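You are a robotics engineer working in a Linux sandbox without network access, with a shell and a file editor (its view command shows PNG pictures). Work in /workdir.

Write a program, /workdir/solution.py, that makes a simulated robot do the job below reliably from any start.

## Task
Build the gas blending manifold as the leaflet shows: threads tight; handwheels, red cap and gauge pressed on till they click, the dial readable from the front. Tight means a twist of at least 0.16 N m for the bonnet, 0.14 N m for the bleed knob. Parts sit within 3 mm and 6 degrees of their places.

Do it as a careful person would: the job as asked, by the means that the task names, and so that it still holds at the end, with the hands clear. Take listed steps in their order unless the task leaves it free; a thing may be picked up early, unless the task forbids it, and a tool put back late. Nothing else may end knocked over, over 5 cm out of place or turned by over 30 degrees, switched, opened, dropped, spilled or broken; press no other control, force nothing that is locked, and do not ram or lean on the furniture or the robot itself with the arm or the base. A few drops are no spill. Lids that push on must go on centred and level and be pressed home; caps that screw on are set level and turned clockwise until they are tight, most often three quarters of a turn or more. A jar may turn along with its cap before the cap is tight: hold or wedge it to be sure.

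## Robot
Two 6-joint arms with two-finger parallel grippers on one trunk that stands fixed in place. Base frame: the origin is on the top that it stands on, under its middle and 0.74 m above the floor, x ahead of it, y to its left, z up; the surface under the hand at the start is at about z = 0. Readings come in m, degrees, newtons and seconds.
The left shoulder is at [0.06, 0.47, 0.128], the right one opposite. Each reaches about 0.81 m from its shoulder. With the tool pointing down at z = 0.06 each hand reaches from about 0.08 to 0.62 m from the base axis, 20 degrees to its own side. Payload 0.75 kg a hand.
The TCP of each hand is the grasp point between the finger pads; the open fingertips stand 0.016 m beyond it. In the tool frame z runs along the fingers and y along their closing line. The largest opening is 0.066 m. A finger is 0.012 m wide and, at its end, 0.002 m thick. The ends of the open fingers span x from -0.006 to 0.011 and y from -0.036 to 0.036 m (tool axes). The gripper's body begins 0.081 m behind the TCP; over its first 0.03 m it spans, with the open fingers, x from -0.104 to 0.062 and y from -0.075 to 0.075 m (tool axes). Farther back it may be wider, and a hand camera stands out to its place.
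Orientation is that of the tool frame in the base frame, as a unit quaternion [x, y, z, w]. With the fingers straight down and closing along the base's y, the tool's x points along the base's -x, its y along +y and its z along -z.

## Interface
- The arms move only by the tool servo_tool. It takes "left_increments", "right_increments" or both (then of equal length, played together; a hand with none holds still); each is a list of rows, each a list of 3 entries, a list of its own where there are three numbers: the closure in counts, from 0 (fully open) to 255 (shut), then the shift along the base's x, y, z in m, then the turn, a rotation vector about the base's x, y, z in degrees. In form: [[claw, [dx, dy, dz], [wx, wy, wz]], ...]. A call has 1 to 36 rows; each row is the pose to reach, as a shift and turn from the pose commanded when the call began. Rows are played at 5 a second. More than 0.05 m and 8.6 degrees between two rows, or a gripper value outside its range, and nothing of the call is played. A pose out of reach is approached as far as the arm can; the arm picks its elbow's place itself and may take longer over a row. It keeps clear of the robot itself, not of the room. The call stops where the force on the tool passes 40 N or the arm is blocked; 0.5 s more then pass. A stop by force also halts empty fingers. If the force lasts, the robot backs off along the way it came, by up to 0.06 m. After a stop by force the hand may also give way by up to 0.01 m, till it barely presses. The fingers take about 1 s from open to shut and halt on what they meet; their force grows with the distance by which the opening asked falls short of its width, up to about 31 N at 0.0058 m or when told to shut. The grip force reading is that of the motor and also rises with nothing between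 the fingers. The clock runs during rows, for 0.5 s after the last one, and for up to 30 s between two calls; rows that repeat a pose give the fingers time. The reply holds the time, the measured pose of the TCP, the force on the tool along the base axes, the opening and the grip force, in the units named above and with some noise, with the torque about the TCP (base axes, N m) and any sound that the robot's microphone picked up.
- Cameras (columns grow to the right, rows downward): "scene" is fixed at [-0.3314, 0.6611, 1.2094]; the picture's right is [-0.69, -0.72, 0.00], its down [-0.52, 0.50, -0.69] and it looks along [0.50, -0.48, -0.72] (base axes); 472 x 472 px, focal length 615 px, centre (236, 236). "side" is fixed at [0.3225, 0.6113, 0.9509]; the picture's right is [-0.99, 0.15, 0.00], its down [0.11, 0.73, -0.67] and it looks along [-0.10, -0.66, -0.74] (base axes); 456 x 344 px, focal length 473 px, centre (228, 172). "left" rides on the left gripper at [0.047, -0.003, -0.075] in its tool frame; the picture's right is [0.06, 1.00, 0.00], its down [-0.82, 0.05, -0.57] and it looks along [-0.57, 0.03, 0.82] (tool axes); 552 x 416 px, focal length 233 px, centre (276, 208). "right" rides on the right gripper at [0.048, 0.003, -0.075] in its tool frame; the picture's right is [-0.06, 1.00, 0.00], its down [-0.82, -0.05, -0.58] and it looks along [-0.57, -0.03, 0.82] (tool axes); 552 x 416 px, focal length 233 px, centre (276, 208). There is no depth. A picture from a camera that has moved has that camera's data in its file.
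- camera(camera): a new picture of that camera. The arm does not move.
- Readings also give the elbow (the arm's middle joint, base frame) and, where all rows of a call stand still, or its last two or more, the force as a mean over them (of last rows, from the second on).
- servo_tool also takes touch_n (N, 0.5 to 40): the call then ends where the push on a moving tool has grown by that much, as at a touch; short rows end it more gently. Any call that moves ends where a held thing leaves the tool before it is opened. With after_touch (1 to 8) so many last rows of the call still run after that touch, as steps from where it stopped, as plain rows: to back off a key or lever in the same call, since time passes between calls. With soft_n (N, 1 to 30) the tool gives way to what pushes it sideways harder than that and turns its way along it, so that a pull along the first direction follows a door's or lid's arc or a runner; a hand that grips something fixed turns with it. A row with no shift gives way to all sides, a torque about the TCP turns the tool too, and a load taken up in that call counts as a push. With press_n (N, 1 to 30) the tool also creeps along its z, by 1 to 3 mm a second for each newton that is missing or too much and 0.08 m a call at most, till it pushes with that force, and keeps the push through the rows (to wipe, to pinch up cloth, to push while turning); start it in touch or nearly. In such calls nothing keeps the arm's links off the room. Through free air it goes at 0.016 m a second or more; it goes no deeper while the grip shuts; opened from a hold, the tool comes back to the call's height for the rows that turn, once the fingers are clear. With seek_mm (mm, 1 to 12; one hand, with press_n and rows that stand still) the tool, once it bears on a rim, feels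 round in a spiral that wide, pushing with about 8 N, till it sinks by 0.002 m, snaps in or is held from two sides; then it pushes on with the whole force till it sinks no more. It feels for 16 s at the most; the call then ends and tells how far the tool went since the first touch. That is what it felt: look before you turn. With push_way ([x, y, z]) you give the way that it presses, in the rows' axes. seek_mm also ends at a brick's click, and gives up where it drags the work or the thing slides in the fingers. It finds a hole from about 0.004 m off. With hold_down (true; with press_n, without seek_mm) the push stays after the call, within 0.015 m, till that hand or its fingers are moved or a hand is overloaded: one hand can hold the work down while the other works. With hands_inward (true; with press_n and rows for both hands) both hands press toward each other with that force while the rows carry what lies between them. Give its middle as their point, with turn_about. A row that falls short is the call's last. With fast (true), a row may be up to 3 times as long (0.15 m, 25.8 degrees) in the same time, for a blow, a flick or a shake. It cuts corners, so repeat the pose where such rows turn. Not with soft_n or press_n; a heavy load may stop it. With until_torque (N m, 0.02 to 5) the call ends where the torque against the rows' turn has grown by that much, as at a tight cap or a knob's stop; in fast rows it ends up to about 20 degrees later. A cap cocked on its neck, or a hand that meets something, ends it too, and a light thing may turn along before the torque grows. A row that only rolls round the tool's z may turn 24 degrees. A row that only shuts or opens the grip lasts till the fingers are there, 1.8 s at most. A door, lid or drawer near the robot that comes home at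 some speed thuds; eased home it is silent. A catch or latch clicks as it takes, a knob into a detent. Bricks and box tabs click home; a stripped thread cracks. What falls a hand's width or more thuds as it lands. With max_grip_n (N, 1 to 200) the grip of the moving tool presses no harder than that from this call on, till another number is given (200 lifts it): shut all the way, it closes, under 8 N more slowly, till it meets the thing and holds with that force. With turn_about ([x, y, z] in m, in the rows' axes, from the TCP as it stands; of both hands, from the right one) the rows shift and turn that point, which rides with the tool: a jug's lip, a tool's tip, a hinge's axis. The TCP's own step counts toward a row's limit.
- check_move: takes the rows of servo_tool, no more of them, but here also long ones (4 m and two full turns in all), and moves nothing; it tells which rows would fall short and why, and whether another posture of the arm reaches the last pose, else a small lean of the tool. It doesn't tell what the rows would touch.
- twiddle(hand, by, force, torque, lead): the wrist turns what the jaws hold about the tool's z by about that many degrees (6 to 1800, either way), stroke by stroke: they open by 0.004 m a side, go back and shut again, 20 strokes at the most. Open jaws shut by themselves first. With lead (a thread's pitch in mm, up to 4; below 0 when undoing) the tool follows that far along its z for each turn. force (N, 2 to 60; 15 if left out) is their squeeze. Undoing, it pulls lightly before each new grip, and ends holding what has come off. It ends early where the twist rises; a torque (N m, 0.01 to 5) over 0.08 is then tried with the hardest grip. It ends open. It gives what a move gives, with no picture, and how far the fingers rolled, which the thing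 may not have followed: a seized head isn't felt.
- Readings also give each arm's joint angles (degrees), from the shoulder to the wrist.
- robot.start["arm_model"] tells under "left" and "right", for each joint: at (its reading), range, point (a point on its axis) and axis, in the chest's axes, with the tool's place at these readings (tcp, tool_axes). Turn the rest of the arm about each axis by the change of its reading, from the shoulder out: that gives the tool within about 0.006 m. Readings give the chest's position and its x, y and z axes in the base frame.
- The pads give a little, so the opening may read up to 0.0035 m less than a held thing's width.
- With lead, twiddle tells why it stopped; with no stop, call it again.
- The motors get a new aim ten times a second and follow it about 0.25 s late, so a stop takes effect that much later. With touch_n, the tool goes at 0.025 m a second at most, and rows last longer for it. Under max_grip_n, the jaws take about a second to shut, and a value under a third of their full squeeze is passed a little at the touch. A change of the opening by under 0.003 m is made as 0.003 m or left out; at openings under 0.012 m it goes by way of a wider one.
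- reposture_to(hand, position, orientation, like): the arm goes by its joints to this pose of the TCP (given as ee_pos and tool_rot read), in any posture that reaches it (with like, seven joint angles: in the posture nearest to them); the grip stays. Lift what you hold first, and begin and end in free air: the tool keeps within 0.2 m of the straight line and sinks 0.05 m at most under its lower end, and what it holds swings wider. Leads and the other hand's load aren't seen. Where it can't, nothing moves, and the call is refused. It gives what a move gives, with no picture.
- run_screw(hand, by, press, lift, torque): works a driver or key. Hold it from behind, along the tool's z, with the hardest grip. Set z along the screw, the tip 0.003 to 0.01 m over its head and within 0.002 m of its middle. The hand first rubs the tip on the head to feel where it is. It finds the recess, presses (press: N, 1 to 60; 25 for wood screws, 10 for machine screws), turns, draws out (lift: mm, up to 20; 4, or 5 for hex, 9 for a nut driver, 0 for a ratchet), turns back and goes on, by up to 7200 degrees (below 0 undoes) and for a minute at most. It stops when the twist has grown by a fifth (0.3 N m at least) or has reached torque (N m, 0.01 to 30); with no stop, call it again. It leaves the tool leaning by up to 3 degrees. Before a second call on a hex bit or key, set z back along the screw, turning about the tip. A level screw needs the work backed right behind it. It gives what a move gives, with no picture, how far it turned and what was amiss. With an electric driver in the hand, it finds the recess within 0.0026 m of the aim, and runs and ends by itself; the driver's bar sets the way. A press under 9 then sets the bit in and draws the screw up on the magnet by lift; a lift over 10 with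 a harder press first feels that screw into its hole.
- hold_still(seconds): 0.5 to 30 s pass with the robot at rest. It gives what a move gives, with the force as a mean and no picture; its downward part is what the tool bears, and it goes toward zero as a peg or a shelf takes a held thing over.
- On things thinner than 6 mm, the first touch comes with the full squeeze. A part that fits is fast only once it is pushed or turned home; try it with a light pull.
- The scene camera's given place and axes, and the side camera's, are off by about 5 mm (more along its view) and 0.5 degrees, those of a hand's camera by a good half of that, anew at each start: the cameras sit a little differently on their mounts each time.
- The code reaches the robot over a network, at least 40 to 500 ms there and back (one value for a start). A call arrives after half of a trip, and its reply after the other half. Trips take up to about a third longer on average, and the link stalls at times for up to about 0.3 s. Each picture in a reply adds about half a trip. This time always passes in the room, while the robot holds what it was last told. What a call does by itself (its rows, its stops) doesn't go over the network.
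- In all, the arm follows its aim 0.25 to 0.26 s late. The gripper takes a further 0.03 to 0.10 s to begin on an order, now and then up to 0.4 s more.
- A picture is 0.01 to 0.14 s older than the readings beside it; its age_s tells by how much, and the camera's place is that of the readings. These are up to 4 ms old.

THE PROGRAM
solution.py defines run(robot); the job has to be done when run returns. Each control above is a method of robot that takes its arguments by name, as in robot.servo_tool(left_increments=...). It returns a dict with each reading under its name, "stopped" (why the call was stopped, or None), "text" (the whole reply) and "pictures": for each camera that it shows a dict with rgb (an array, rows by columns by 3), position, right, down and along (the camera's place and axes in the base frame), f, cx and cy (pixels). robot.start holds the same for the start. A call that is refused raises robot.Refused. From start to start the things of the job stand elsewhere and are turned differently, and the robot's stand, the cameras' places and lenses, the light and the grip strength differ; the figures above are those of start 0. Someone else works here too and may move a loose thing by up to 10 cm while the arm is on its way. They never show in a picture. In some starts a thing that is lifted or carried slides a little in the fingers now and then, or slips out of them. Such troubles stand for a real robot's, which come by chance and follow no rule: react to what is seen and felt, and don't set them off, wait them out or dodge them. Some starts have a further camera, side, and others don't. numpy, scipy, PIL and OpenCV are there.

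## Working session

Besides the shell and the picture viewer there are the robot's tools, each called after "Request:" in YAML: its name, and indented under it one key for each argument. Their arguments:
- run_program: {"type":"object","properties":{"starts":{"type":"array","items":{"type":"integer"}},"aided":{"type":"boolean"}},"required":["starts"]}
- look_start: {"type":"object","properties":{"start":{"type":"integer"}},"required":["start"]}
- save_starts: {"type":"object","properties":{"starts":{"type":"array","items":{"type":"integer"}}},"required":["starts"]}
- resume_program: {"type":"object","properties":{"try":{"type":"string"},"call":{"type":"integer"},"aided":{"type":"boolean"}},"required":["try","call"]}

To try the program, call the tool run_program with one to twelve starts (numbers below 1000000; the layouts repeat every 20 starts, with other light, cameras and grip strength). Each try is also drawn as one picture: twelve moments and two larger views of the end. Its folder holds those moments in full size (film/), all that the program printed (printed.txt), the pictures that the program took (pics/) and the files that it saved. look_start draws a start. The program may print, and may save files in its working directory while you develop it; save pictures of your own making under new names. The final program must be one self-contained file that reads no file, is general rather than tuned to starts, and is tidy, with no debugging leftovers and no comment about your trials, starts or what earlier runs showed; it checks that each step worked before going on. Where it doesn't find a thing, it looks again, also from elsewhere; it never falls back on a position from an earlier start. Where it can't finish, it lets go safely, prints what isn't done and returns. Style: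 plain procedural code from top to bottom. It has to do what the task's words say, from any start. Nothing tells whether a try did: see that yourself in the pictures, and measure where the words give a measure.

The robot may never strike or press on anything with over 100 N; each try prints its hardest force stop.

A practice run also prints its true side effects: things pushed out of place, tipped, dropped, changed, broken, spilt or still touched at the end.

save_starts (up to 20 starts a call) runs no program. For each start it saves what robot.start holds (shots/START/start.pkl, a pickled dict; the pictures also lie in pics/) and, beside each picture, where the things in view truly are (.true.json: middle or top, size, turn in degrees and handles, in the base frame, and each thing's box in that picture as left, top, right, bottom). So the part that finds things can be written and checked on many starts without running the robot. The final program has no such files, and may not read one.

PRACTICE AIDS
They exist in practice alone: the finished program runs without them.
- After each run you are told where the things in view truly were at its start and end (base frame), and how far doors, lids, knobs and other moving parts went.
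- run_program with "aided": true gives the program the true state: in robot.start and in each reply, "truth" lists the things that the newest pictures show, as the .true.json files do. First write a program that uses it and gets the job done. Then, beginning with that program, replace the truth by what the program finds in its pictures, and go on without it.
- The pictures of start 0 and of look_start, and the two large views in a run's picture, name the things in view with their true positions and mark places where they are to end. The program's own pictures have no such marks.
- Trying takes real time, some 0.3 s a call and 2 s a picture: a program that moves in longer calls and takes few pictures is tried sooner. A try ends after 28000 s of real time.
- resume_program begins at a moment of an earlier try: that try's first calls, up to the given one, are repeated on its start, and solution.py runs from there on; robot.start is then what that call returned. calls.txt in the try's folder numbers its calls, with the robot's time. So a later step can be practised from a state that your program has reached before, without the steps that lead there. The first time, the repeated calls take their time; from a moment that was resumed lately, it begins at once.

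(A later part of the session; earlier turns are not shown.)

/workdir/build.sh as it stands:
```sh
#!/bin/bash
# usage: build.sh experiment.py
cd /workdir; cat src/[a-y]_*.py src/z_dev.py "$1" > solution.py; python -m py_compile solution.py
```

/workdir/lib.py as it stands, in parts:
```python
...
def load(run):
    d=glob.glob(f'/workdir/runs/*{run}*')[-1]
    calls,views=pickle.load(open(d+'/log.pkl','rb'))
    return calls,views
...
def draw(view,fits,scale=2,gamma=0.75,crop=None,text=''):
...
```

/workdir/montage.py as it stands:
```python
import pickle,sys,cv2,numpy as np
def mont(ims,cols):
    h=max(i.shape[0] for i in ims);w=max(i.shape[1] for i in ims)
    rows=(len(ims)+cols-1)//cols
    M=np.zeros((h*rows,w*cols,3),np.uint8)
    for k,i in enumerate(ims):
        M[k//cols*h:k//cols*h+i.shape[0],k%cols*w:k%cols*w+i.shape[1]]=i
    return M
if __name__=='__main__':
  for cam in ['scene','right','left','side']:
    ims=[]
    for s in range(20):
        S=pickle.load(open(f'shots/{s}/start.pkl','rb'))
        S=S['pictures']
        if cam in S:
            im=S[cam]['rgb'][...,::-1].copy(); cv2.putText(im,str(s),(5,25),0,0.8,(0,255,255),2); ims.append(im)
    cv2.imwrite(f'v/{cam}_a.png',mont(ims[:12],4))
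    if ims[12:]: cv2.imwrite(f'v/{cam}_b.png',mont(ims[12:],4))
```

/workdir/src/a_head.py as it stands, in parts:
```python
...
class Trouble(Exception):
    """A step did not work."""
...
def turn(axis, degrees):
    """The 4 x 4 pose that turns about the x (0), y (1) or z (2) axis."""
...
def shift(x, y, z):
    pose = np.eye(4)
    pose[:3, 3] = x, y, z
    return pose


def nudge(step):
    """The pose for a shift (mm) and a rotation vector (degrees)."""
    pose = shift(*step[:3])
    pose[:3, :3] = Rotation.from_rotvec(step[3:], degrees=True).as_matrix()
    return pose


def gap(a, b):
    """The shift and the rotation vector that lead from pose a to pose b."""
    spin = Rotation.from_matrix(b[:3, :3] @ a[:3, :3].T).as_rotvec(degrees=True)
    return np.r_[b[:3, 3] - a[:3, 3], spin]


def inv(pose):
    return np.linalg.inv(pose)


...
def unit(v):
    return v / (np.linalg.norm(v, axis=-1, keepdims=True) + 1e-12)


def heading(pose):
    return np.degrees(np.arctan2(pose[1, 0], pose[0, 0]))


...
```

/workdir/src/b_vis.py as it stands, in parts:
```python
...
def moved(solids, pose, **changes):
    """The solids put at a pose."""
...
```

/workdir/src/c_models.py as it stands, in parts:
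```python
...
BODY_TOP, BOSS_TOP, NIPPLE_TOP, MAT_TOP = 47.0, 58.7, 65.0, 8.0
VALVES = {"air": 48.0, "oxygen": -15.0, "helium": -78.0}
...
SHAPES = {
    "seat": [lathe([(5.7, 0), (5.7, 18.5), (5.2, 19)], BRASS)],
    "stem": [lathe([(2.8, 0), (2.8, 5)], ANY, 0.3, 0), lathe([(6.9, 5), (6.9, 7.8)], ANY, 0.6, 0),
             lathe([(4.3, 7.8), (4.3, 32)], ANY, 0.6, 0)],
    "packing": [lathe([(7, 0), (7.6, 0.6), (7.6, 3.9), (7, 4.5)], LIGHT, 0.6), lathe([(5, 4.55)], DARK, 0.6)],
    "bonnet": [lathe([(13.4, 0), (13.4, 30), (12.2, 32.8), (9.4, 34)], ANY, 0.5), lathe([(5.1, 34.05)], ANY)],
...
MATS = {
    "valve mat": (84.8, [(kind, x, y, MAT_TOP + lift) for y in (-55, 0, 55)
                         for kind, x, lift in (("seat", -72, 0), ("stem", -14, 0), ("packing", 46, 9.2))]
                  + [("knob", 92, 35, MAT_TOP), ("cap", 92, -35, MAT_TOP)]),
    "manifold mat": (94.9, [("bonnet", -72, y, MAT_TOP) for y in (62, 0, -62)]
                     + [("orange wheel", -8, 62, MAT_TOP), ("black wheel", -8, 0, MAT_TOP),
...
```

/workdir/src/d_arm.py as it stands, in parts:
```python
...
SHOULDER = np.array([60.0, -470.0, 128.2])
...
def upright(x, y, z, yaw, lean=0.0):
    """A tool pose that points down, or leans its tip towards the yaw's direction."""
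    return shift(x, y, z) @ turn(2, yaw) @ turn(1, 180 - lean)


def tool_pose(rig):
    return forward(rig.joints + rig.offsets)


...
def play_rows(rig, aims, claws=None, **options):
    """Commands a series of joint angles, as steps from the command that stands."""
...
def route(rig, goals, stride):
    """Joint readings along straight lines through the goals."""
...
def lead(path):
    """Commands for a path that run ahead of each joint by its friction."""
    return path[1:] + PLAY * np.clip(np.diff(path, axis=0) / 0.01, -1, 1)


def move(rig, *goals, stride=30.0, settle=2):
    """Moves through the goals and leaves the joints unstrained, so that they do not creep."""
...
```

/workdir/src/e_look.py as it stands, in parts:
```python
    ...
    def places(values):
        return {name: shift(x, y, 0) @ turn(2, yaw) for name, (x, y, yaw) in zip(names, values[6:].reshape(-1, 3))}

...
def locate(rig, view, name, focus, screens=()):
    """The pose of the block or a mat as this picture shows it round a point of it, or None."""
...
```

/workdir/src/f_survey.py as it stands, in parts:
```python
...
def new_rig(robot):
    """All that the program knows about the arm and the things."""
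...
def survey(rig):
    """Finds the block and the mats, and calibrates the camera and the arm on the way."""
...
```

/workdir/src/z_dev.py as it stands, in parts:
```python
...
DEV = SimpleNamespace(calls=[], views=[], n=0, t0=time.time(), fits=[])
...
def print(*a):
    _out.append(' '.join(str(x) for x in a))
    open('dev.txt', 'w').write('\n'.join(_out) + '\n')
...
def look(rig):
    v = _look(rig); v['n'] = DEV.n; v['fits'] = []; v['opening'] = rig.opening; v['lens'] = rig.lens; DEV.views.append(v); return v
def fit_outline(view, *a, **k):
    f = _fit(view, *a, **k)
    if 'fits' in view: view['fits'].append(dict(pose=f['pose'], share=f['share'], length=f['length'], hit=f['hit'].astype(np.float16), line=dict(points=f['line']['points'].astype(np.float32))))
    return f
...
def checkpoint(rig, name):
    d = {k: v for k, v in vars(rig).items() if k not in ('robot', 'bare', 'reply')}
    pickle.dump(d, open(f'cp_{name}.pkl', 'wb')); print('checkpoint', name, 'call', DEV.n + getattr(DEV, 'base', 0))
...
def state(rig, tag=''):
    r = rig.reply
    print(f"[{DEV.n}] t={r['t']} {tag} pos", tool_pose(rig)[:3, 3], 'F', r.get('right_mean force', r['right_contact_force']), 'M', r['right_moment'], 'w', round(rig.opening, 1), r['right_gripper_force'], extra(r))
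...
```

```bash
cd /workdir && cat src/c_models.py src/d_arm.py
```

```text
# ---------------------------------------------------------------- the shapes of the kit and the fingers

DARK, LIGHT, ANY = (-1 / 3,) * 3, (1 / 3,) * 3, (0, 0, 0)
COOL, BLUE, BRASS = (-0.8, 0, 1), (-1, -0.3, 1.3), (0.5, 0.5, -1)
GREEN, ORANGE, RED = (-1, 1, 0), (1, 0, -1), (1, -0.7, -0.3)

BODY_TOP, BOSS_TOP, NIPPLE_TOP, MAT_TOP = 47.0, 58.7, 65.0, 8.0
VALVES = {"air": 48.0, "oxygen": -15.0, "helium": -78.0}
WHEELS = {"air": "black wheel", "oxygen": "green wheel", "helium": "orange wheel"}
BLEED, OUTLET, GAUGE = 102.0, 143.0, -139.0


def lathe(profile, tint, weight=1.0, group=None, y=0.0):
    """A round solid or marking from (radius, height) pairs."""
    return loft([circle(0, y, z, r) for r, z in profile], tint, group, weight, spacing=1.0)


def box(x, y, low, high, tint):
    return loft([rectangle(-x, x, -y, y, low), rectangle(-x, x, -y, y, high)], tint, weight=0.5)


def label(valve, tint):
    return loft([rectangle(-42.9, -26.9, VALVES[valve] - 26, VALVES[valve] + 26, 11)], tint, spacing=1.5)


def block_shape():
    """The bare block: x points to its back and y from the gauge to the outlet."""
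    body = box(20.9, 160.7, 10.9, BODY_TOP, BLUE)
    body["weights"] *= (body["points"][:, 2] > BODY_TOP - 0.1) & (body["points"][:, 0] > -20.8)
    solids = [box(47.7, 167.3, 6.6, 10.9, COOL), body,
              label("air", DARK), label("oxygen", GREEN), label("helium", ORANGE)]
    for y, r in [(y, 9.9) for y in VALVES.values()] + [(BLEED, 4.9)]:
        solids.append(lathe([(r, BODY_TOP), (r, BOSS_TOP - 1), (r - 1, BOSS_TOP)], BRASS, y=y))
    for y in OUTLET, GAUGE:
        solids += [lathe([(8.5, BODY_TOP), (8.5, 52)], ANY, 0.2, y, y),
                   lathe([(4.6, 52), (4.6, NIPPLE_TOP - 1), (3.6, NIPPLE_TOP)], ANY, 0.2, y, y),
                   lathe([(1.8, NIPPLE_TOP + 0.05)], DARK, y=y)]
    return solids


def mat_shape(half_width):
    return [loft([rectangle(-114.9, 114.9, -half_width, half_width, MAT_TOP - 0.8)], COOL, weight=0.7)]


def wheel_shape(tint, hub):
    return [lathe([(16.3, 0), (19.7, 3.4), (19.7, 16.6), (16.3, 20)], tint, 0.3), lathe([(9, 20.05)], hub)]


SHAPES = {
    "seat": [lathe([(5.7, 0), (5.7, 18.5), (5.2, 19)], BRASS)],
    "stem": [lathe([(2.8, 0), (2.8, 5)], ANY, 0.3, 0), lathe([(6.9, 5), (6.9, 7.8)], ANY, 0.6, 0),
             lathe([(4.3, 7.8), (4.3, 32)], ANY, 0.6, 0)],
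    "packing": [lathe([(7, 0), (7.6, 0.6), (7.6, 3.9), (7, 4.5)], LIGHT, 0.6), lathe([(5, 4.55)], DARK, 0.6)],
    "bonnet": [lathe([(13.4, 0), (13.4, 30), (12.2, 32.8), (9.4, 34)], ANY, 0.5), lathe([(5.1, 34.05)], ANY)],
    "black wheel": wheel_shape(DARK, ANY),
    "green wheel": wheel_shape(GREEN, (1, -1, 0)),
    "orange wheel": wheel_shape(ORANGE, (-1, 0, 1)),
    "knob": [lathe([(7.1, 0), (7.1, 9.8)], BRASS, 1, 0), lathe([(11.8, 9.8), (11.8, 21.3)], BRASS, 1, 0)],
    "cap": [lathe([(8.4, 0), (8.4, 2)], RED, 1, 0), lathe([(7.7, 2), (7.6, 17), (7, 18)], RED, 1, 0)],
    "gauge": [lathe([(8, 0), (8, 24.8)], ANY, 0.3, 0), lathe([(24.7, 24.8), (24.7, 44.7)], DARK, 1, 0),
              lathe([(22, 44.75)], LIGHT)],
}

# Each mat: its half width, and its pockets as (kind of part, x, y, height of the part's foot).
MATS = {
    "valve mat": (84.8, [(kind, x, y, MAT_TOP + lift) for y in (-55, 0, 55)
                         for kind, x, lift in (("seat", -72, 0), ("stem", -14, 0), ("packing", 46, 9.2))]
                  + [("knob", 92, 35, MAT_TOP), ("cap", 92, -35, MAT_TOP)]),
    "manifold mat": (94.9, [("bonnet", -72, y, MAT_TOP) for y in (62, 0, -62)]
                     + [("orange wheel", -8, 62, MAT_TOP), ("black wheel", -8, 0, MAT_TOP),
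                        ("green wheel", -8, -62, MAT_TOP), ("gauge", 66, 0, MAT_TOP)]),
}

FINGER_TIP = np.array([(-1.3, 0, 16), (8.7, 0, 16), (8.7, 1, 16), (-1.3, 1, 16)])
FINGER_ROOT = np.array([(-23.7, 6.2, -45), (20.7, 6.2, -45), (20.7, 29, -45), (-23.7, 29, -45)])


def finger_pair(rings, opening, **options):
    rings = np.array(rings) + [0, opening / 2, 0]
    return [loft((rings * [1, side, 1])[:, ::side], **options) for side in (1, -1)]


def finger_shape(opening):
    """The ends of the fingers in the tool's axes."""
    solids = finger_pair([FINGER_TIP + 0.55 * (FINGER_ROOT - FINGER_TIP), FINGER_TIP], opening,
                         tint=DARK, group="fingers", spacing=0.8)
    return [dict(s, weights=s["weights"] * (s["points"][:, 2] > -16)) for s in solids]


def hand_screens(opening):
    """All of the hand that hides things from its camera, in the tool's axes."""
    return (finger_pair([FINGER_TIP + 1.3 * (FINGER_ROOT - FINGER_TIP), FINGER_TIP], opening, spacing=100)
            + finger_pair([rectangle(-26, 30, 5, 60, z) for z in (-70, -46)], opening, spacing=100))


# ---------------------------------------------------------------- the arm

SHOULDER = np.array([60.0, -470.0, 128.2])
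LINKS = [(2, (0, 0, 0)), (1, (60, 0, 300)), (1, (0, 0, 300)), (2, (0, 0, 0)), (1, (0, 0, 200)), (2, (0, 0, 0))]
PLAY = np.array([0.14, 0.6, 0.4, 0.04, 0.12, 0.2])
LENS = shift(47.5, 2.9, -74.65) @ turn(2, 93.45) @ turn(0, -35.12)


def forward(joints, with_slopes=False):
    """The right tool's pose at these joint angles, and how it changes with each of them."""
    pose, points, axes = shift(*SHOULDER), [], []
    for angle, (axis, link) in zip(joints, LINKS):
        points.append(pose[:3, 3])
        axes.append(pose[:3, axis])
        pose = pose @ turn(axis, angle) @ shift(*link)
    if not with_slopes:
        return pose
    return pose, np.c_[np.radians(np.cross(axes, pose[:3, 3] - points)), axes].T


def backward(pose, joints):
    """The joint angles for a pose that lie nearest to the given ones."""
    for _ in range(40):
        now, slopes = forward(joints, True)
        step = np.linalg.solve(slopes.T @ slopes + 1e-5 * np.eye(6), slopes.T @ gap(now, pose))
        joints = joints + step.clip(-15, 15)
        if np.abs(step).max() < 1e-4:
            return joints
    raise Trouble("a pose is out of reach")


def upright(x, y, z, yaw, lean=0.0):
    """A tool pose that points down, or leans its tip towards the yaw's direction."""
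    return shift(x, y, z) @ turn(2, yaw) @ turn(1, 180 - lean)


def tool_pose(rig):
    return forward(rig.joints + rig.offsets)


def take_reading(rig, reply):
    pose = shift(*1000 * np.array(reply["right_ee_pos"]))
    pose[:3, :3] = Rotation.from_quat(reply["right_tool_rot"]).as_matrix()
    rig.joints = backward(pose, np.delete(reply["right_joint angles"], 2))
    rig.opening = 1000 * reply["right_grip_width"]
    rig.reply = reply
    return reply


def play_rows(rig, aims, claws=None, **options):
    """Commands a series of joint angles, as steps from the command that stands."""
    start, rows = forward(rig.joints + rig.slack), []
    for aim, claw in zip(aims, claws or [rig.claw] * len(aims)):
        step = gap(start, forward(aim))
        rows.append([int(claw), (step[:3] / 1000).tolist(), step[3:].tolist()])
    return take_reading(rig, rig.robot.servo_tool(right_increments=rows, **options))


def route(rig, goals, stride):
    """Joint readings along straight lines through the goals."""
    pose, joints, path = tool_pose(rig), rig.joints + rig.offsets, [rig.joints]
    for goal in goals:
        way = gap(pose, goal)
        count = int(max(np.linalg.norm(way[:3]) / stride, np.linalg.norm(way[3:]) / 6.5)) + 1
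        for share in np.arange(1, count + 1) / count:
            between = shift(*pose[:3, 3]) @ nudge(share * way) @ shift(*-pose[:3, 3]) @ pose
            joints = backward(between, joints)
            path.append(joints - rig.offsets)
        pose = goal


def lead(path):
    """Commands for a path that run ahead of each joint by its friction."""
    return path[1:] + PLAY * np.clip(np.diff(path, axis=0) / 0.01, -1, 1)


def move(rig, *goals, stride=30.0, settle=2):
    """Moves through the goals and leaves the joints unstrained, so that they do not creep."""
    path = route(rig, goals, stride)
    aims = list(lead(path))
    aims += [aims[-1]] * settle + [path[-1]]
    for first in range(0, len(aims), 36):
        some = aims[first:first + 36]
        reply = play_rows(rig, some)
        rig.slack = some[-1] - rig.joints if first + 36 < len(aims) else np.zeros(6)
        if reply["stopped"]:
            raise Trouble("the arm was stopped: " + reply["stopped"])
    return reply


def set_claw(rig, opening, **options):
    rig.claw = round(255 * (1 - opening / 66))
    return play_rows(rig, [rig.joints + rig.slack] * 2, **options)
```

```bash
cd /workdir && cat src/e_look.py src/f_survey.py src/z_dev.py lib.py x1.py
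```

```text
# ---------------------------------------------------------------- looking

def look(rig):
    """A new picture of the hand's camera, with the camera's place as calibrated."""
    view = make_view(rig.robot.camera(camera="right")["pictures"]["right"])
    rig.joints = backward(view["read"] @ inv(LENS), rig.joints)
    view["joints"] = rig.joints
    view["camera"] = tool_pose(rig) @ rig.lens
    view["screens"] = moved(hand_screens(rig.opening), inv(rig.lens))
    return view


def best_fit(view, solids, guesses, *settings, **options):
    fits = [fit_outline(view, solids, guess, *settings, **options) for guess in guesses]
    return max(fits, key=lambda fit: fit["share"] * min(fit["length"], 150))


def calibrate_lens(rig, view):
    """Finds where the camera sits on the hand from the outline of the fingers."""
    solids, guess, steps = finger_shape(rig.opening), inv(LENS), np.arange(-9, 9.1, 1.5)
    moves = np.array([shift(x, y, z) for x in steps for y in steps for z in steps[::2]])
    scores = outline_scores(view, outline(view, solids, guess), moves, 2.0)
    fit = best_fit(view, solids, moves[np.argsort(-scores)[:3]] @ guess, (5, 5, 5, 0.3, 0.3, 0.3), (5, 3, 2))
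    if fit["share"] > 0.7:
        rig.lens = inv(fit["pose"])
        view["camera"] = tool_pose(rig) @ rig.lens
        view["screens"] = moved(hand_screens(rig.opening), fit["pose"])
    return fit["share"] > 0.7


def candidates(view, solids, middle, span, step, yaws, count):
    """The likeliest distinct poses, in the camera's axes, of a thing that stands round a pose."""
    seen = inv(view["camera"]) @ middle
    line = outline(view, solids, seen, whole=True)
    thin = np.flatnonzero(line["weights"] > 0)
    line = {key: values[thin[::len(thin) // 120 + 1]] for key, values in line.items()}
    steps = np.arange(-span, span + 0.1, step)
    places = np.array([(x, y, yaw) for x in steps for y in steps for yaw in yaws])
    poses = np.array([turn(2, yaw) for yaw in yaws] * len(steps) ** 2)
    poses[:, :2, 3] = places[:, :2]
    poses = seen @ poses
    blur = round(0.6 * step * view["f"] / np.linalg.norm(seen[:3, 3]), 1)
    scores, found = outline_scores(view, line, poses @ inv(seen), blur), []
    for _ in range(count):
        best = scores.argmax()
        found.append(poses[best])
        scores[np.abs(places - places[best]).max(1) < 2.5 * step] = -1
    return found


def thing_shape(rig, name):
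    """A mat or the block with the parts that are known to be on it."""
    solids = list(rig.bare[name])
    for part in rig.parts:
        if part.holder == name:
            solids += moved(SHAPES[part.kind], part.pose, group=id(part))
    return solids


def level(pose):
    return shift(pose[0, 3], pose[1, 3], 0) @ turn(2, heading(pose))


def calibrate_arm(rig):
    """Finds the errors of the joint readings, and the things' places, that agree with all sightings."""
    names = sorted({name for name, _, _ in rig.sightings})

    def places(values):
        return {name: shift(x, y, 0) @ turn(2, yaw) for name, (x, y, yaw) in zip(names, values[6:].reshape(-1, 3))}

    def misfit(values):
        poses = places(values)
        errors = [gap(forward(joints + values[:6]), poses[name] @ tool) / [1, 1, 1, 0.3, 0.3, 0.3]
                  for name, joints, tool in rig.sightings]
        return np.r_[np.ravel(errors), values[:6] / [1.5, 0.5, 0.5, 4, 2.5, 2.5]]

    guess = [(*rig.places[name][:2, 3], heading(rig.places[name])) for name in names]
    values = least_squares(misfit, np.r_[rig.offsets, np.ravel(guess)], loss="soft_l1", f_scale=2).x
    rig.offsets = values[:6]
    rig.places.update(places(values))


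def discover(rig, view, name, near, span):
    """Searches a picture for the block or a mat, and calibrates the arm on it."""
    solids = thing_shape(rig, name)
    marks = solids[2:8] if name == "block" else solids
    guesses = [inv(view["camera"]) @ near]
    if span:
        guesses = candidates(view, marks, near, span, 6.0, np.arange(-32, 33, 4), 5)
    fit = best_fit(view, solids, guesses, (15, 15, 15, 3, 3, 4), (10, 6, 4, 3), view["screens"])
    pose = view["camera"] @ fit["pose"]
    if fit["share"] < 0.55 or fit["length"] < 100 or pose[2, 2] < 0.985:
        return False
    rig.places[name] = level(pose)
    rig.sightings.append((name, view["joints"], inv(fit["pose"]) @ inv(rig.lens)))
    calibrate_arm(rig)
    return True


def locate(rig, view, name, focus, screens=()):
    """The pose of the block or a mat as this picture shows it round a point of it, or None."""
    guess = inv(view["camera"]) @ rig.places[name]
    for spread, reaches in ((2, 2, 1.5, 0.4, 0.4, 0.6), (6, 3, 2)), ((8, 8, 3, 0.6, 0.6, 3), (24, 12, 6, 3, 2)):
        fit = fit_outline(view, thing_shape(rig, name), guess, spread, reaches,
                          view["screens"] + list(screens), focus)
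        if fit["share"] > 0.5 and fit["length"] > 60:
            return view["camera"] @ fit["pose"]
    return None


# ---------------------------------------------------------------- getting ready

def new_rig(robot):
    """All that the program knows about the arm and the things."""
    rig = SimpleNamespace(robot=robot, offsets=np.zeros(6), slack=np.zeros(6), lens=LENS, claw=0,
                          places={}, sightings=[], parts=[], bare={"block": block_shape()})
    for name, (half_width, pockets) in MATS.items():
        rig.bare[name] = mat_shape(half_width)
        rig.parts += [SimpleNamespace(kind=kind, holder=name, pose=shift(x, y, z)) for kind, x, y, z in pockets]
    take_reading(rig, robot.start)
    return rig


def park_left_arm(rig):
    """Takes the left hand out of the right arm's way."""
    way = np.array([0.35, 0.47, 0.3]) - rig.reply["left_ee_pos"]
    if way[1] > 0.1:
        count = int(np.linalg.norm(way) / 0.04) + 1
        rig.robot.servo_tool(left_increments=[[0, (way * (i + 1) / count).tolist(), [0, 0, 0]] for i in range(count)])


def survey(rig):
    """Finds the block and the mats, and calibrates the camera and the arm on the way."""
    park_left_arm(rig)
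    lens_known = False
    spots = [(320, -250), (280, -150), (280, -350), (350, -200), (250, -250)]
    for x, y in spots:
        move(rig, upright(x, y, 250, 0))
        view = look(rig)
        lens_known = lens_known or calibrate_lens(rig, view)
        if lens_known and discover(rig, view, "block", shift(x, y, 0), 130):
            break
    else:
        raise Trouble("the block was not found")
    block = rig.places["block"]
    for y, yaw, lean in (60, 0, 20), (-60, 0, 0), (0, 50, 10):
        move(rig, block @ upright(10, y, 150, yaw, lean))
        discover(rig, look(rig), "block", rig.places["block"], 0)
    for name, side, yaw, lean in ("valve mat", 1, 50, 15), ("manifold mat", -1, 0, 0):
        for x, y in (0, 280), (0, 220), (-60, 280), (60, 280), (0, 340):
            middle = shift(block[0, 3] + x, block[1, 3] + side * y, 0)
            move(rig, middle @ upright(0, 0, 200, yaw, lean))
            if discover(rig, look(rig), name, middle, 90):
                break
        else:
            raise Trouble(f"the {name} was not found")


# ================================================================ dev harness
import pickle, time
np.set_printoptions(precision=2, suppress=True, linewidth=200)
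DEV = SimpleNamespace(calls=[], views=[], n=0, t0=time.time(), fits=[])
_print = print
_out = []
def print(*a):
    _out.append(' '.join(str(x) for x in a))
    open('dev.txt', 'w').write('\n'.join(_out) + '\n')
class Logged:
    def __init__(s, r): s.r = r; s.start = r.start; s.Refused = r.Refused
    def __getattr__(s, name):
        def call(**k):
            o = getattr(s.r, name)(**k); DEV.n += 1
            DEV.calls.append((name, k, {a: b for a, b in o.items() if a != 'pictures'}))
            return o
        return call
_look, _fit = look, fit_outline
def look(rig):
    v = _look(rig); v['n'] = DEV.n; v['fits'] = []; v['opening'] = rig.opening; v['lens'] = rig.lens; DEV.views.append(v); return v
def fit_outline(view, *a, **k):
    f = _fit(view, *a, **k)
    if 'fits' in view: view['fits'].append(dict(pose=f['pose'], share=f['share'], length=f['length'], hit=f['hit'].astype(np.float16), line=dict(points=f['line']['points'].astype(np.float32))))
    return f
def dump():
    keep = ('rgb', 'read', 'f', 'centre', 'joints', 'camera', 'n', 'fits', 'opening', 'lens')
    pickle.dump((DEV.calls, [{k: v[k] for k in keep} for v in DEV.views]), open('log.pkl', 'wb'))
def checkpoint(rig, name):
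    d = {k: v for k, v in vars(rig).items() if k not in ('robot', 'bare', 'reply')}
    pickle.dump(d, open(f'cp_{name}.pkl', 'wb')); print('checkpoint', name, 'call', DEV.n + getattr(DEV, 'base', 0))
def extra(reply):
    return ' | '.join(l for l in reply['text'].split('\n') if not l.startswith(('t:', 'left', 'right_', 'chest', 'right joints')))
def state(rig, tag=''):
    r = rig.reply
    print(f"[{DEV.n}] t={r['t']} {tag} pos", tool_pose(rig)[:3, 3], 'F', r.get('right_mean force', r['right_contact_force']), 'M', r['right_moment'], 'w', round(rig.opening, 1), r['right_gripper_force'], extra(r))
def run(robot):
    try:
        main(Logged(robot))
    except Exception:
        import traceback; print(traceback.format_exc())
    finally:
        dump(); _print(_out[-1][-150:] if _out else '', 'real time', round(time.time() - DEV.t0))
import glob,pickle,sys
for f in sorted(glob.glob('/workdir/src/[a-y]_*.py')): exec(compile(open(f).read(),f,'exec'))
from montage import mont
np.set_printoptions(precision=2,suppress=True,linewidth=180)
def load(run):
    d=glob.glob(f'/workdir/runs/*{run}*')[-1]
    calls,views=pickle.load(open(d+'/log.pkl','rb'))
    return calls,views
def revive(v):
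    v['smooth']=cv2.GaussianBlur(v['rgb'].astype(np.float32),(0,0),0.7);v['screens']=moved(hand_screens(v['opening']),inv(v['lens']));return v
def draw(view,fits,scale=2,gamma=0.75,crop=None,text=''):
    im=(255*(view['rgb'][...,::-1]/255.)**gamma).astype(np.uint8)
    im=cv2.resize(im,None,fx=scale,fy=scale,interpolation=cv2.INTER_CUBIC)
    for f in fits:
        l=f['line'] if 'line' in f else f
        hit=f.get('hit',np.ones(len(l['points'])))
        for p,h in zip(pixels(view,l['points']),hit):
            cv2.circle(im,tuple(np.round(((p+.5)*scale-.5)*8).astype(int).tolist()),4 if scale<3 else 7,(0,255,0) if h>0.4 else (255,0,255),-1,cv2.LINE_AA,3)
    if crop is not None:
        c=((np.array(crop[:2])+.5)*scale).astype(int); r=int(crop[2]*scale)
        im=cv2.copyMakeBorder(im,r,r,r,r,cv2.BORDER_CONSTANT); c=np.clip(c,0,[im.shape[1]-2*r,im.shape[0]-2*r]); im=im[c[1]:c[1]+2*r,c[0]:c[0]+2*r]
    im=im[::-1,::-1].copy(); cv2.putText(im,text,(4,16),0,0.5,(0,255,255),1,cv2.LINE_AA)
    return im
def main(robot):
    rig = new_rig(robot)
    survey(rig)
    print('offsets', rig.offsets, 'lens', gap(LENS, rig.lens), {n: (p[:2, 3], round(heading(p), 1)) for n, p in rig.places.items()})
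    checkpoint(rig, 'survey')
    rng = np.random.default_rng(1)
    B = rig.places['block']
    for lean in (25, 0):
        base = B @ upright(-5, -15, 105, 0, lean)
        move(rig, shift(0, 0, 30) @ base, base)
        prev = None
        for i in range(16):
            v = look(rig); W = locate(rig, v, 'block', (0, -15, 59))
            now = B @ inv(W) @ tool_pose(rig)
            if prev is not None:
                print(lean, i, 'settle', settle, 'want', want[:3], 'err', gap(goal, now), 'dq', np.round(dq, 2), 'errq', backward(now, rig.joints) - backward(goal, rig.joints), 'read', rig.joints - q0 - dq)
            prev = now
            size = [1, 1, 3, 10][i % 4]; settle = [2, 1, 3][i % 3]
            goal = shift(*rng.normal(size=3) * size * 0.7) @ base
            if i % 4 == 3: goal = shift(0, 0, -8) @ now
            want = gap(now, goal)
            g = W @ inv(B) @ goal
            q0 = rig.joints; dq = backward(g, rig.joints) - rig.offsets - q0
            move(rig, g, settle=settle, stride=10)
```

View /workdir/start0/pics/000_side.png

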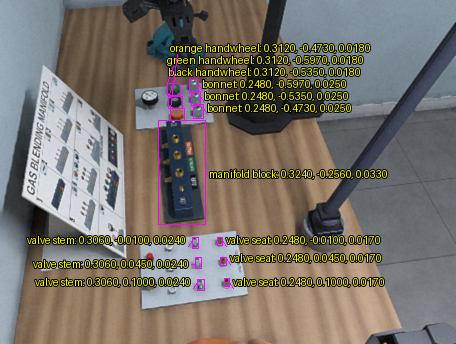

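```bash
cd /workdir && ls runs v | head -120; cat runs/006_start0/dev.txt | head -20; cat runs/006_start0/printed.txt | head; cat runs/006_start0/calls.txt | cut -c1-200 | head -30
```

```text
runs:
002_start0
003_start0
004_start0
005_start1
005_start10
005_start13
005_start2
005_start5
005_start9
006_start1
006_start2
007_start1
007_start2
007_start7
008_start7
009_start7

v:
a.png
b.png
c.png
left_a.png
left_b.png
right_a.png
right_b.png
scene_a.png
scene_b.png
side_a.png
side_b.pngcat: runs/006_start0/dev.txt: No such file or directory
cat: runs/006_start0/printed.txt: No such file or directory
cat: runs/006_start0/calls.txt: No such file or directory
```

```bash
cd /workdir && cat runs/006_start1/dev.txt | head -20; cat runs/006_start1/printed.txt | head; cat runs/006_start1/calls.txt | cut -c1-200 | head -30; cat x2.py; ls runs/006_start1
```

```text
offsets [ 0.01 -0.23 -0.03  4.4   2.24  2.34] lens [-2.03 -1.29  0.08  0.24 -0.07 -0.22] {'block': (array([ 289.44, -239.54]), np.float64(5.9)), 'valve mat': (array([299.95,  55.17]), np.float64(1.7)), 'manifold mat': (array([ 312.88, -524.41]), np.float64(1.7))}
checkpoint survey call 12
25 1 settle 2 want [-1.15  2.44  2.21] err [-0.68  1.38  1.16  0.31 -0.29  0.45] dq [-0.2  -0.44 -0.18  1.32 -0.35 -1.41] errq [ 0.25 -0.28  0.11 -0.14 -0.29 -0.02] read [ 0.19 -0.28  0.14 -0.06 -0.33 -0.12]
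25 2 settle 1 want [-0.47 -1.32 -1.08] err [ 0.38 -0.07  0.68  0.27 -0.16 -0.39] dq [-0.03  0.15 -0.01  0.09  0.4   0.25] errq [-0.01 -0.12  0.02 -0.16 -0.05  0.54] read [-0.03 -0.11  0.01 -0.16 -0.    0.5 ]
25 3 settle 3 want [-0.59  0.65 -0.23] err [-0.3  -1.84 -2.25 -0.56  0.29 -0.3 ] dq [ 0.12  0.14 -0.14  0.18  0.18 -0.47] errq [-0.06  0.31  0.09 -0.05  0.31  0.15] read [-0.08  0.34  0.07 -0.03  0.25  0.11]
25 4 settle 2 want [ 0.  0. -8.] err [-0.78  1.13  1.06  0.19 -0.15  0.22] dq [ 0.    0.9   0.9  -0.76 -1.61  1.11] errq [ 0.26 -0.19  0.01 -0.06 -0.03  0.1 ] read [ 0.27 -0.17 -0.06 -0.01 -0.01  0.06]
25 5 settle 1 want [ 1.7  -0.63  8.09] err [ 0.44  0.15  0.39 -0.05 -0.03  0.27] dq [-0.49 -1.04 -0.73  0.84  1.   -1.52] errq [-0.09 -0.01 -0.06  0.06 -0.04 -0.41] read [-0.06 -0.12  0.06 -0.   -0.05 -0.33]
25 6 settle 3 want [ 0.49 -0.   -0.26] err [-0.76 -0.21 -2.57 -0.14  0.45 -0.31] dq [-0.07  0.12 -0.07 -0.01  0.    0.23] errq [-0.03  0.38  0.05  0.28 -0.02  0.16] read [-0.05  0.44 -0.02  0.3  -0.    0.12]
25 7 settle 2 want [-1.3  -0.36  2.79] err [ 1.5   0.25  3.22  0.25 -0.47  0.05] dq [ 0.34 -0.72  0.22 -0.33  0.2   0.14] errq [-0.08 -0.36 -0.2  -0.25  0.08 -0.04] read [-0.04 -0.36 -0.18 -0.26  0.1   0.01]
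25 8 settle 1 want [ 0.  0. -8.] err [ 0.27  0.03 -0.86 -0.21  0.23  0.33] dq [ 0.    0.88  0.93 -0.78 -1.61  1.13] errq [-0.18  0.2  -0.08  0.31 -0.05 -0.72] read [-0.24  0.2  -0.06  0.28 -0.13 -0.73]
1 2.5 s servo_tool
2 2.9 s camera
3 7.6 s servo_tool
4 8.0 s camera
5 10.6 s servo_tool
6 10.9 s camera
7 14.3 s servo_tool
8 14.7 s camera
9 18.7 s servo_tool
10 19.0 s camera
11 26.0 s servo_tool
12 26.4 s camera
13 32.1 s servo_tool
14 32.5 s camera
15 34.4 s servo_tool
16 34.7 s camera
17 36.4 s servo_tool
18 36.7 s camera
19 38.8 s servo_tool
20 39.1 s camera
21 41.0 s servo_tool
22 41.3 s camera
23 43.0 s servo_tool
24 43.4 s camera
25 45.5 s servo_tool
26 45.8 s camera
27 47.7 s servo_tool
28 48.0 s camera
29 49.7 s servo_tool
30 50.1 s camera
def main(robot):
    rig = new_rig(robot)
    cmd = forward(rig.joints); data = []
    path = route(rig, [upright(320, -300, 150, 0, 10)], 30); rows = []
    for q in list(path[1:]) + [path[-1]] * 2:
        s = gap(cmd, forward(q)); rows.append([0, (s[:3] / 1000).tolist(), s[3:].tolist()])
    robot.servo_tool(right_increments=rows)
    for big, small in [((-5, 8, 0, 0, 0, 0), (-0.084, 0.125, 0, 0, 0, 0)), ((0, 0, -20, 0, 0, 0), (0, 0, -0.15, 0, 0, 0)), ((10, 6, 0, 0, 0, 0), (0.125, 0.084, 0, 0, 0, 0)), ((0, 0, 0, 0, 0, 2), (0, 0, 0, 0, 0, 0.06)), ((0, 0, 0, 3, 0, 0), (0.0, 0, 0, 0.06, 0, 0))]:
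        for s in [big] + [small] * 35:
            s = np.array(s, float)
            r = take_reading(rig, robot.servo_tool(right_increments=[[0, (s[:3] / 1000).tolist(), s[3:].tolist()]]))
            data.append((s, rig.joints, r['right_joint angles'], r['right_ee_pos'], r['right_tool_rot']))
    pickle.dump(data, open('id.pkl', 'wb'))
calls.txt
cp_survey.pkl
film
film.png
log.pkl
pics
printed.txt
solution.pycat: runs/006_start1/dev.txt: No such file or directory
```

```bash
cd /workdir && cat > /tmp/a.py <<'E'
exec(open('/workdir/lib.py').read())
calls,views=load('006_start1')
print(calls[3][2]['text'])
print(len(views))
cv2.imwrite('v/a.png',mont([draw(v,v['fits'][-1:],1) for v in views[:6]],3))
E
python /tmp/a.py; cat montage.py; cat plot.py | head -20
```

```text
taken
38
import pickle,sys,cv2,numpy as np
def mont(ims,cols):
    h=max(i.shape[0] for i in ims);w=max(i.shape[1] for i in ims)
    rows=(len(ims)+cols-1)//cols
    M=np.zeros((h*rows,w*cols,3),np.uint8)
    for k,i in enumerate(ims):
        M[k//cols*h:k//cols*h+i.shape[0],k%cols*w:k%cols*w+i.shape[1]]=i
    return M
if __name__=='__main__':
  for cam in ['scene','right','left','side']:
    ims=[]
    for s in range(20):
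        S=pickle.load(open(f'shots/{s}/start.pkl','rb'))
        S=S['pictures']
        if cam in S:
            im=S[cam]['rgb'][...,::-1].copy(); cv2.putText(im,str(s),(5,25),0,0.8,(0,255,255),2); ims.append(im)
    cv2.imwrite(f'v/{cam}_a.png',mont(ims[:12],4))
    if ims[12:]: cv2.imwrite(f'v/{cam}_b.png',mont(ims[12:],4))
import cv2,numpy as np
def scatter(series,xr,yr,title='',size=(260,260),grid=(0.5,0.2)):
    im=np.full((size[1],size[0],3),255,np.uint8)
    P=lambda x,y:(int((x-xr[0])/(xr[1]-xr[0])*size[0]),int((yr[1]-y)/(yr[1]-yr[0])*size[1]))
    for x in np.arange(np.ceil(xr[0]/grid[0]),xr[1]/grid[0]): cv2.line(im,P(x*grid[0],yr[0]),P(x*grid[0],yr[1]),(150,)*3 if x==0 else (225,)*3)
    for y in np.arange(np.ceil(yr[0]/grid[1]),yr[1]/grid[1]): cv2.line(im,P(xr[0],y*grid[1]),P(xr[1],y*grid[1]),(150,)*3 if y==0 else (225,)*3)
    for x,y,c,m in series:
        for a,b in zip(x,y): cv2.circle(im,P(a,b),2 if m<2 else 3,c,-1 if m==0 else 1)
    cv2.putText(im,title,(3,12),0,0.4,(0,0,0));cv2.rectangle(im,(0,0),(size[0]-1,size[1]-1),0);return im
```

View /workdir/v/a.png

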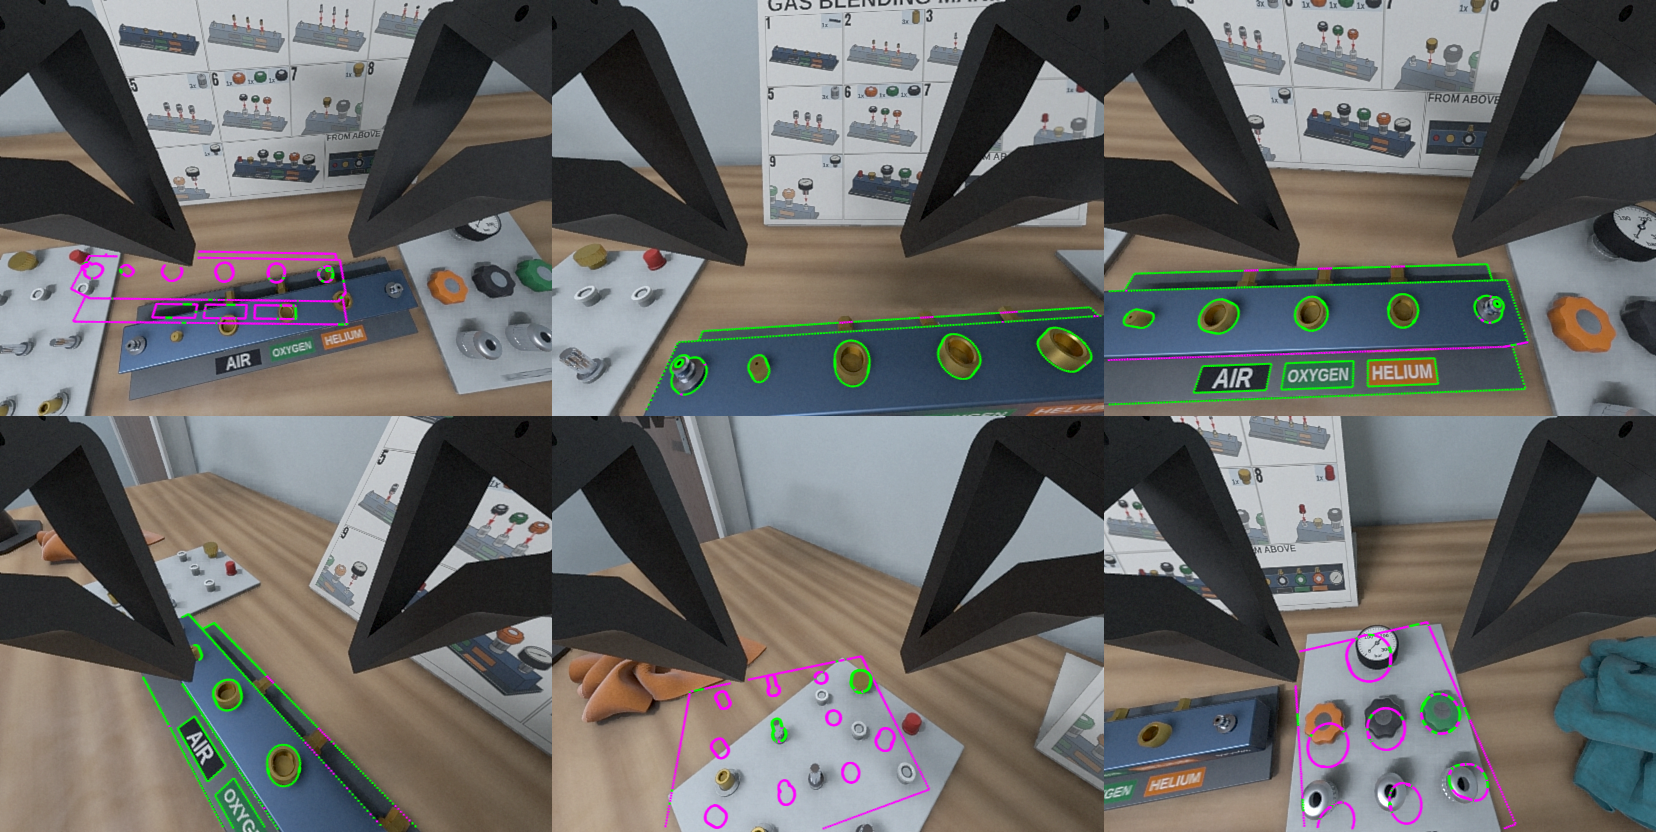

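```bash
cd /workdir && python - <<'E'
import re
s=open('src/d_arm.py').read()
i=s.index('def move(rig')
s=s[:i]+'''def move(rig, *goals, stride=30.0, relax=True, touching=False, **options):
    """Moves through the goals; relaxed, it leaves the joints unstrained, so that they do not creep."""
    path = route(rig, goals, stride)
    aims = list(lead(path))
    aims += [aims[-1]] * 2 + [path[-1]] * relax
    for first in range(0, len(aims), 36):
        some = aims[first:first + 36]
        reply = play_rows(rig, some, **options)
        rig.slack = some[-1] - (rig.joints if touching or first + 36 < len(aims) else path[-1])
        if reply["stopped"]:
            raise Trouble("the arm was stopped: " + reply["stopped"])
    return reply


def set_claw(rig, opening, **options):
    rig.claw = round(255 * (1 - opening / 66))
    aim = rig.joints + rig.slack
    reply = play_rows(rig, [aim] * 2, **options)
    rig.slack = aim - rig.joints
    return reply


def lift(rig, height, **options):
    return move(rig, shift(0, 0, height) @ tool_pose(rig), **options)


def land(rig, goal, rise=8.0):
    """Comes down on a pose, always from the same side, so that friction always acts alike."""
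    across = unit(np.cross([0, 0, 1], goal[:3, 3] - SHOULDER))
    start = shift(*3 * across + [0, 0, rise]) @ goal
    move(rig, start, start, goal, stride=4.5, relax=False)
'''
open('src/d_arm.py','w').write(s)
E
cat > src/g_hand.py <<'E'


# ---------------------------------------------------------------- taking and placing parts

FINGER_END = np.array([3.7, 0.0, 16.0])

# For each kind of part: the width and the height at which it is gripped, and the tool's lean.
GRIPS = {"seat": (11.4, 14.0, 25), "stem": (8.6, 16.0, 25), "packing": (15.2, 0.5, 25), "bonnet": (26.8, 20.0, 0),
         "black wheel": (38.0, 6.0, 0), "green wheel": (38.0, 6.0, 0), "orange wheel": (38.0, 6.0, 0),
         "knob": (23.6, 13.0, 25), "cap": (15.4, 9.0, 25), "gauge": (49.4, 30.0, 0)}


def grip_pose(kind, yaw):
    """The tool's pose in the axes of the part that it grips."""
    _, height, lean = GRIPS[kind]
    return upright(0, 0, height, yaw, lean) @ shift(*-FINGER_END)


def sight(rig, name, focus):
    """A new picture, and the pose of the block or a mat in it."""
    view = look(rig)
    held = [part for part in rig.parts if part.holder == "hand"]
    screens = [s for part in held for s in moved(SHAPES[part.kind], inv(rig.lens) @ part.pose, margin=1.5)]
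    pose = locate(rig, view, name, focus, screens)
    if pose is None:
        raise Trouble(f"the {name} is not where it was")
    return view, pose


def fit_part(view, kind, pose, spread, reaches=(4, 2, 2)):
    """Fits a part's outline, starting from a pose in the base frame."""
    fit = fit_outline(view, SHAPES[kind], inv(view["camera"]) @ pose, spread, reaches, view["screens"],
                      (0, 0, GRIPS[kind][1]))
    return view["camera"] @ fit["pose"], fit["share"]
E
cat > x3.py <<'E'
def line_up(rig, name, target, held, tol=0.4, tries=5, refit=None):
    for attempt in range(tries):
        view, W = sight(rig, name, target[:3, 3])
        if refit:
            pose, share = fit_part(view, refit.kind, tool_pose(rig) @ refit.pose, (0.7, 0.7, 1.5, 2, 2, 0.1))
            print('   refit', round(share, 2), gap(np.eye(4), inv(refit.pose) @ inv(tool_pose(rig)) @ pose))
            held = inv(tool_pose(rig)) @ pose
        now = tool_pose(rig) @ held
        want = W @ target
        err = want[:3, 3] - now[:3, 3]
        tilt = np.degrees(np.cross(now[:3, 2], want[:3, 2]))
        print('   line_up', attempt, 'view', len(DEV.views) - 1, 'share', round(view['fits'][0]['share'], 2), 'err', err, 'tilt', tilt[:2])
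        if attempt and np.linalg.norm(err[:2]) < tol and abs(err[2]) < 1 or attempt == tries - 1:
            return W, held
        if attempt: tilt *= 0
        land(rig, shift(*want[:3, 3]) @ nudge(np.r_[0, 0, 0, tilt]) @ shift(*-now[:3, 3]) @ tool_pose(rig))

def pick(rig, part):
    name = part.holder; width, height, lean = GRIPS[part.kind]
    spot = rig.places[name] @ part.pose
    yaw = np.degrees(np.arctan2(*(spot[:2, 3] - SHOULDER[:2])[::-1])) - heading(spot) if lean else 0
    grip = grip_pose(part.kind, yaw)
    rig.claw = round(255 * (1 - min(66, width + 18) / 66))
    move(rig, shift(0, 0, 110) @ spot @ grip, shift(0, 0, 40) @ spot @ grip)
    view, W = sight(rig, name, part.pose[:3, 3])
    pose, share = fit_part(view, part.kind, W @ part.pose, (1, 1, 0.1, 0.5, 0.5, 0.1))
    print('pick', part.kind, 'share', round(share, 2), 'off', gap(W @ part.pose, pose), 'mat', gap(rig.places[name], W))
    move(rig, shift(0, 0, 8) @ W @ part.pose @ grip)
    W, _ = line_up(rig, name, part.pose, inv(grip), tol=0.7, tries=4)
    state(rig, 'before close')
    set_claw(rig, 0); state(rig, 'closed')
    view, W = sight(rig, name, part.pose[:3, 3])
    pose, share = fit_part(view, part.kind, W @ part.pose, (1, 1, 0.3, 2, 2, 0.1))
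    print('   gripped view', len(DEV.views) - 1, 'share', round(share, 2), 'off', gap(W @ part.pose, pose))
    part.holder, part.pose = 'hand', inv(tool_pose(rig)) @ pose @ turn(2, yaw)
    print('   in hand vs nominal', gap(np.eye(4), grip_pose(part.kind, 0) @ part.pose))
    move(rig, shift(0, 0, 15) @ tool_pose(rig), shift(0, 0, 110) @ tool_pose(rig), stride=12); state(rig, 'lifted')

def put(rig, part, y, mouth, rest):
    B = rig.places['block']; width, height, lean = GRIPS[part.kind]
    yaw = 30 if lean else 0
    target = shift(0, y, mouth + 4) @ turn(2, yaw)
    move(rig, B @ shift(0, y, 125) @ turn(2, yaw) @ inv(part.pose), B @ shift(0, 0, 10) @ target @ inv(part.pose))
    W, part.pose = line_up(rig, 'block', target, part.pose, refit=part)
    z = lambda: (inv(W) @ tool_pose(rig) @ part.pose)[:3, 3] - [0, y, 0]
    lift(rig, -(z()[2] - mouth + 3), stride=2.5, relax=False, touching=True); state(rig, f'entered {z()}')
    lift(rig, -(z()[2] - rest + 1.0), stride=2.5, relax=False, touching=True); state(rig, f'down {z()}')
    view, W2 = sight(rig, 'block', (0, y, 60))
    pose, share = fit_part(view, part.kind, tool_pose(rig) @ part.pose, (0.7, 0.7, 1.5, 2, 2, 0.1))
    print('   down view', len(DEV.views) - 1, round(share, 2), gap(shift(0, y, 0) @ turn(2, yaw), inv(W2) @ pose))
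    set_claw(rig, width + 18); state(rig, 'opened')
    part.holder, part.pose = 'block', shift(0, y, rest)
    lift(rig, 30, stride=8)
    view, W2 = sight(rig, 'block', (0, y, 60))
    pose, share = fit_part(view, part.kind, W2 @ part.pose, (0.5, 0.5, 3, 2, 2, 0.1), (8, 4, 2))
    print('   released view', len(DEV.views) - 1, round(share, 2), gap(shift(0, y, 0), inv(W2) @ pose), 'block', gap(B, W2))
    lift(rig, 50)

def main(robot):
    rig = new_rig(robot)
    survey(rig)
    print(rig.reply.keys(), rig.reply['pictures'].keys())
    checkpoint(rig, 'survey')
    for kind, mouth, rest in ('seat', BOSS_TOP, 48), ('stem', 67, 62), ('packing', 94, 69.8):
        for y in list(VALVES.values())[:2]:
            part = next(p for p in rig.parts if p.kind == kind and p.holder in MATS)
            pick(rig, part)
            put(rig, part, y, mouth, rest)
        checkpoint(rig, kind)
E
./build.sh x3.py
```

```text
(no output)
```

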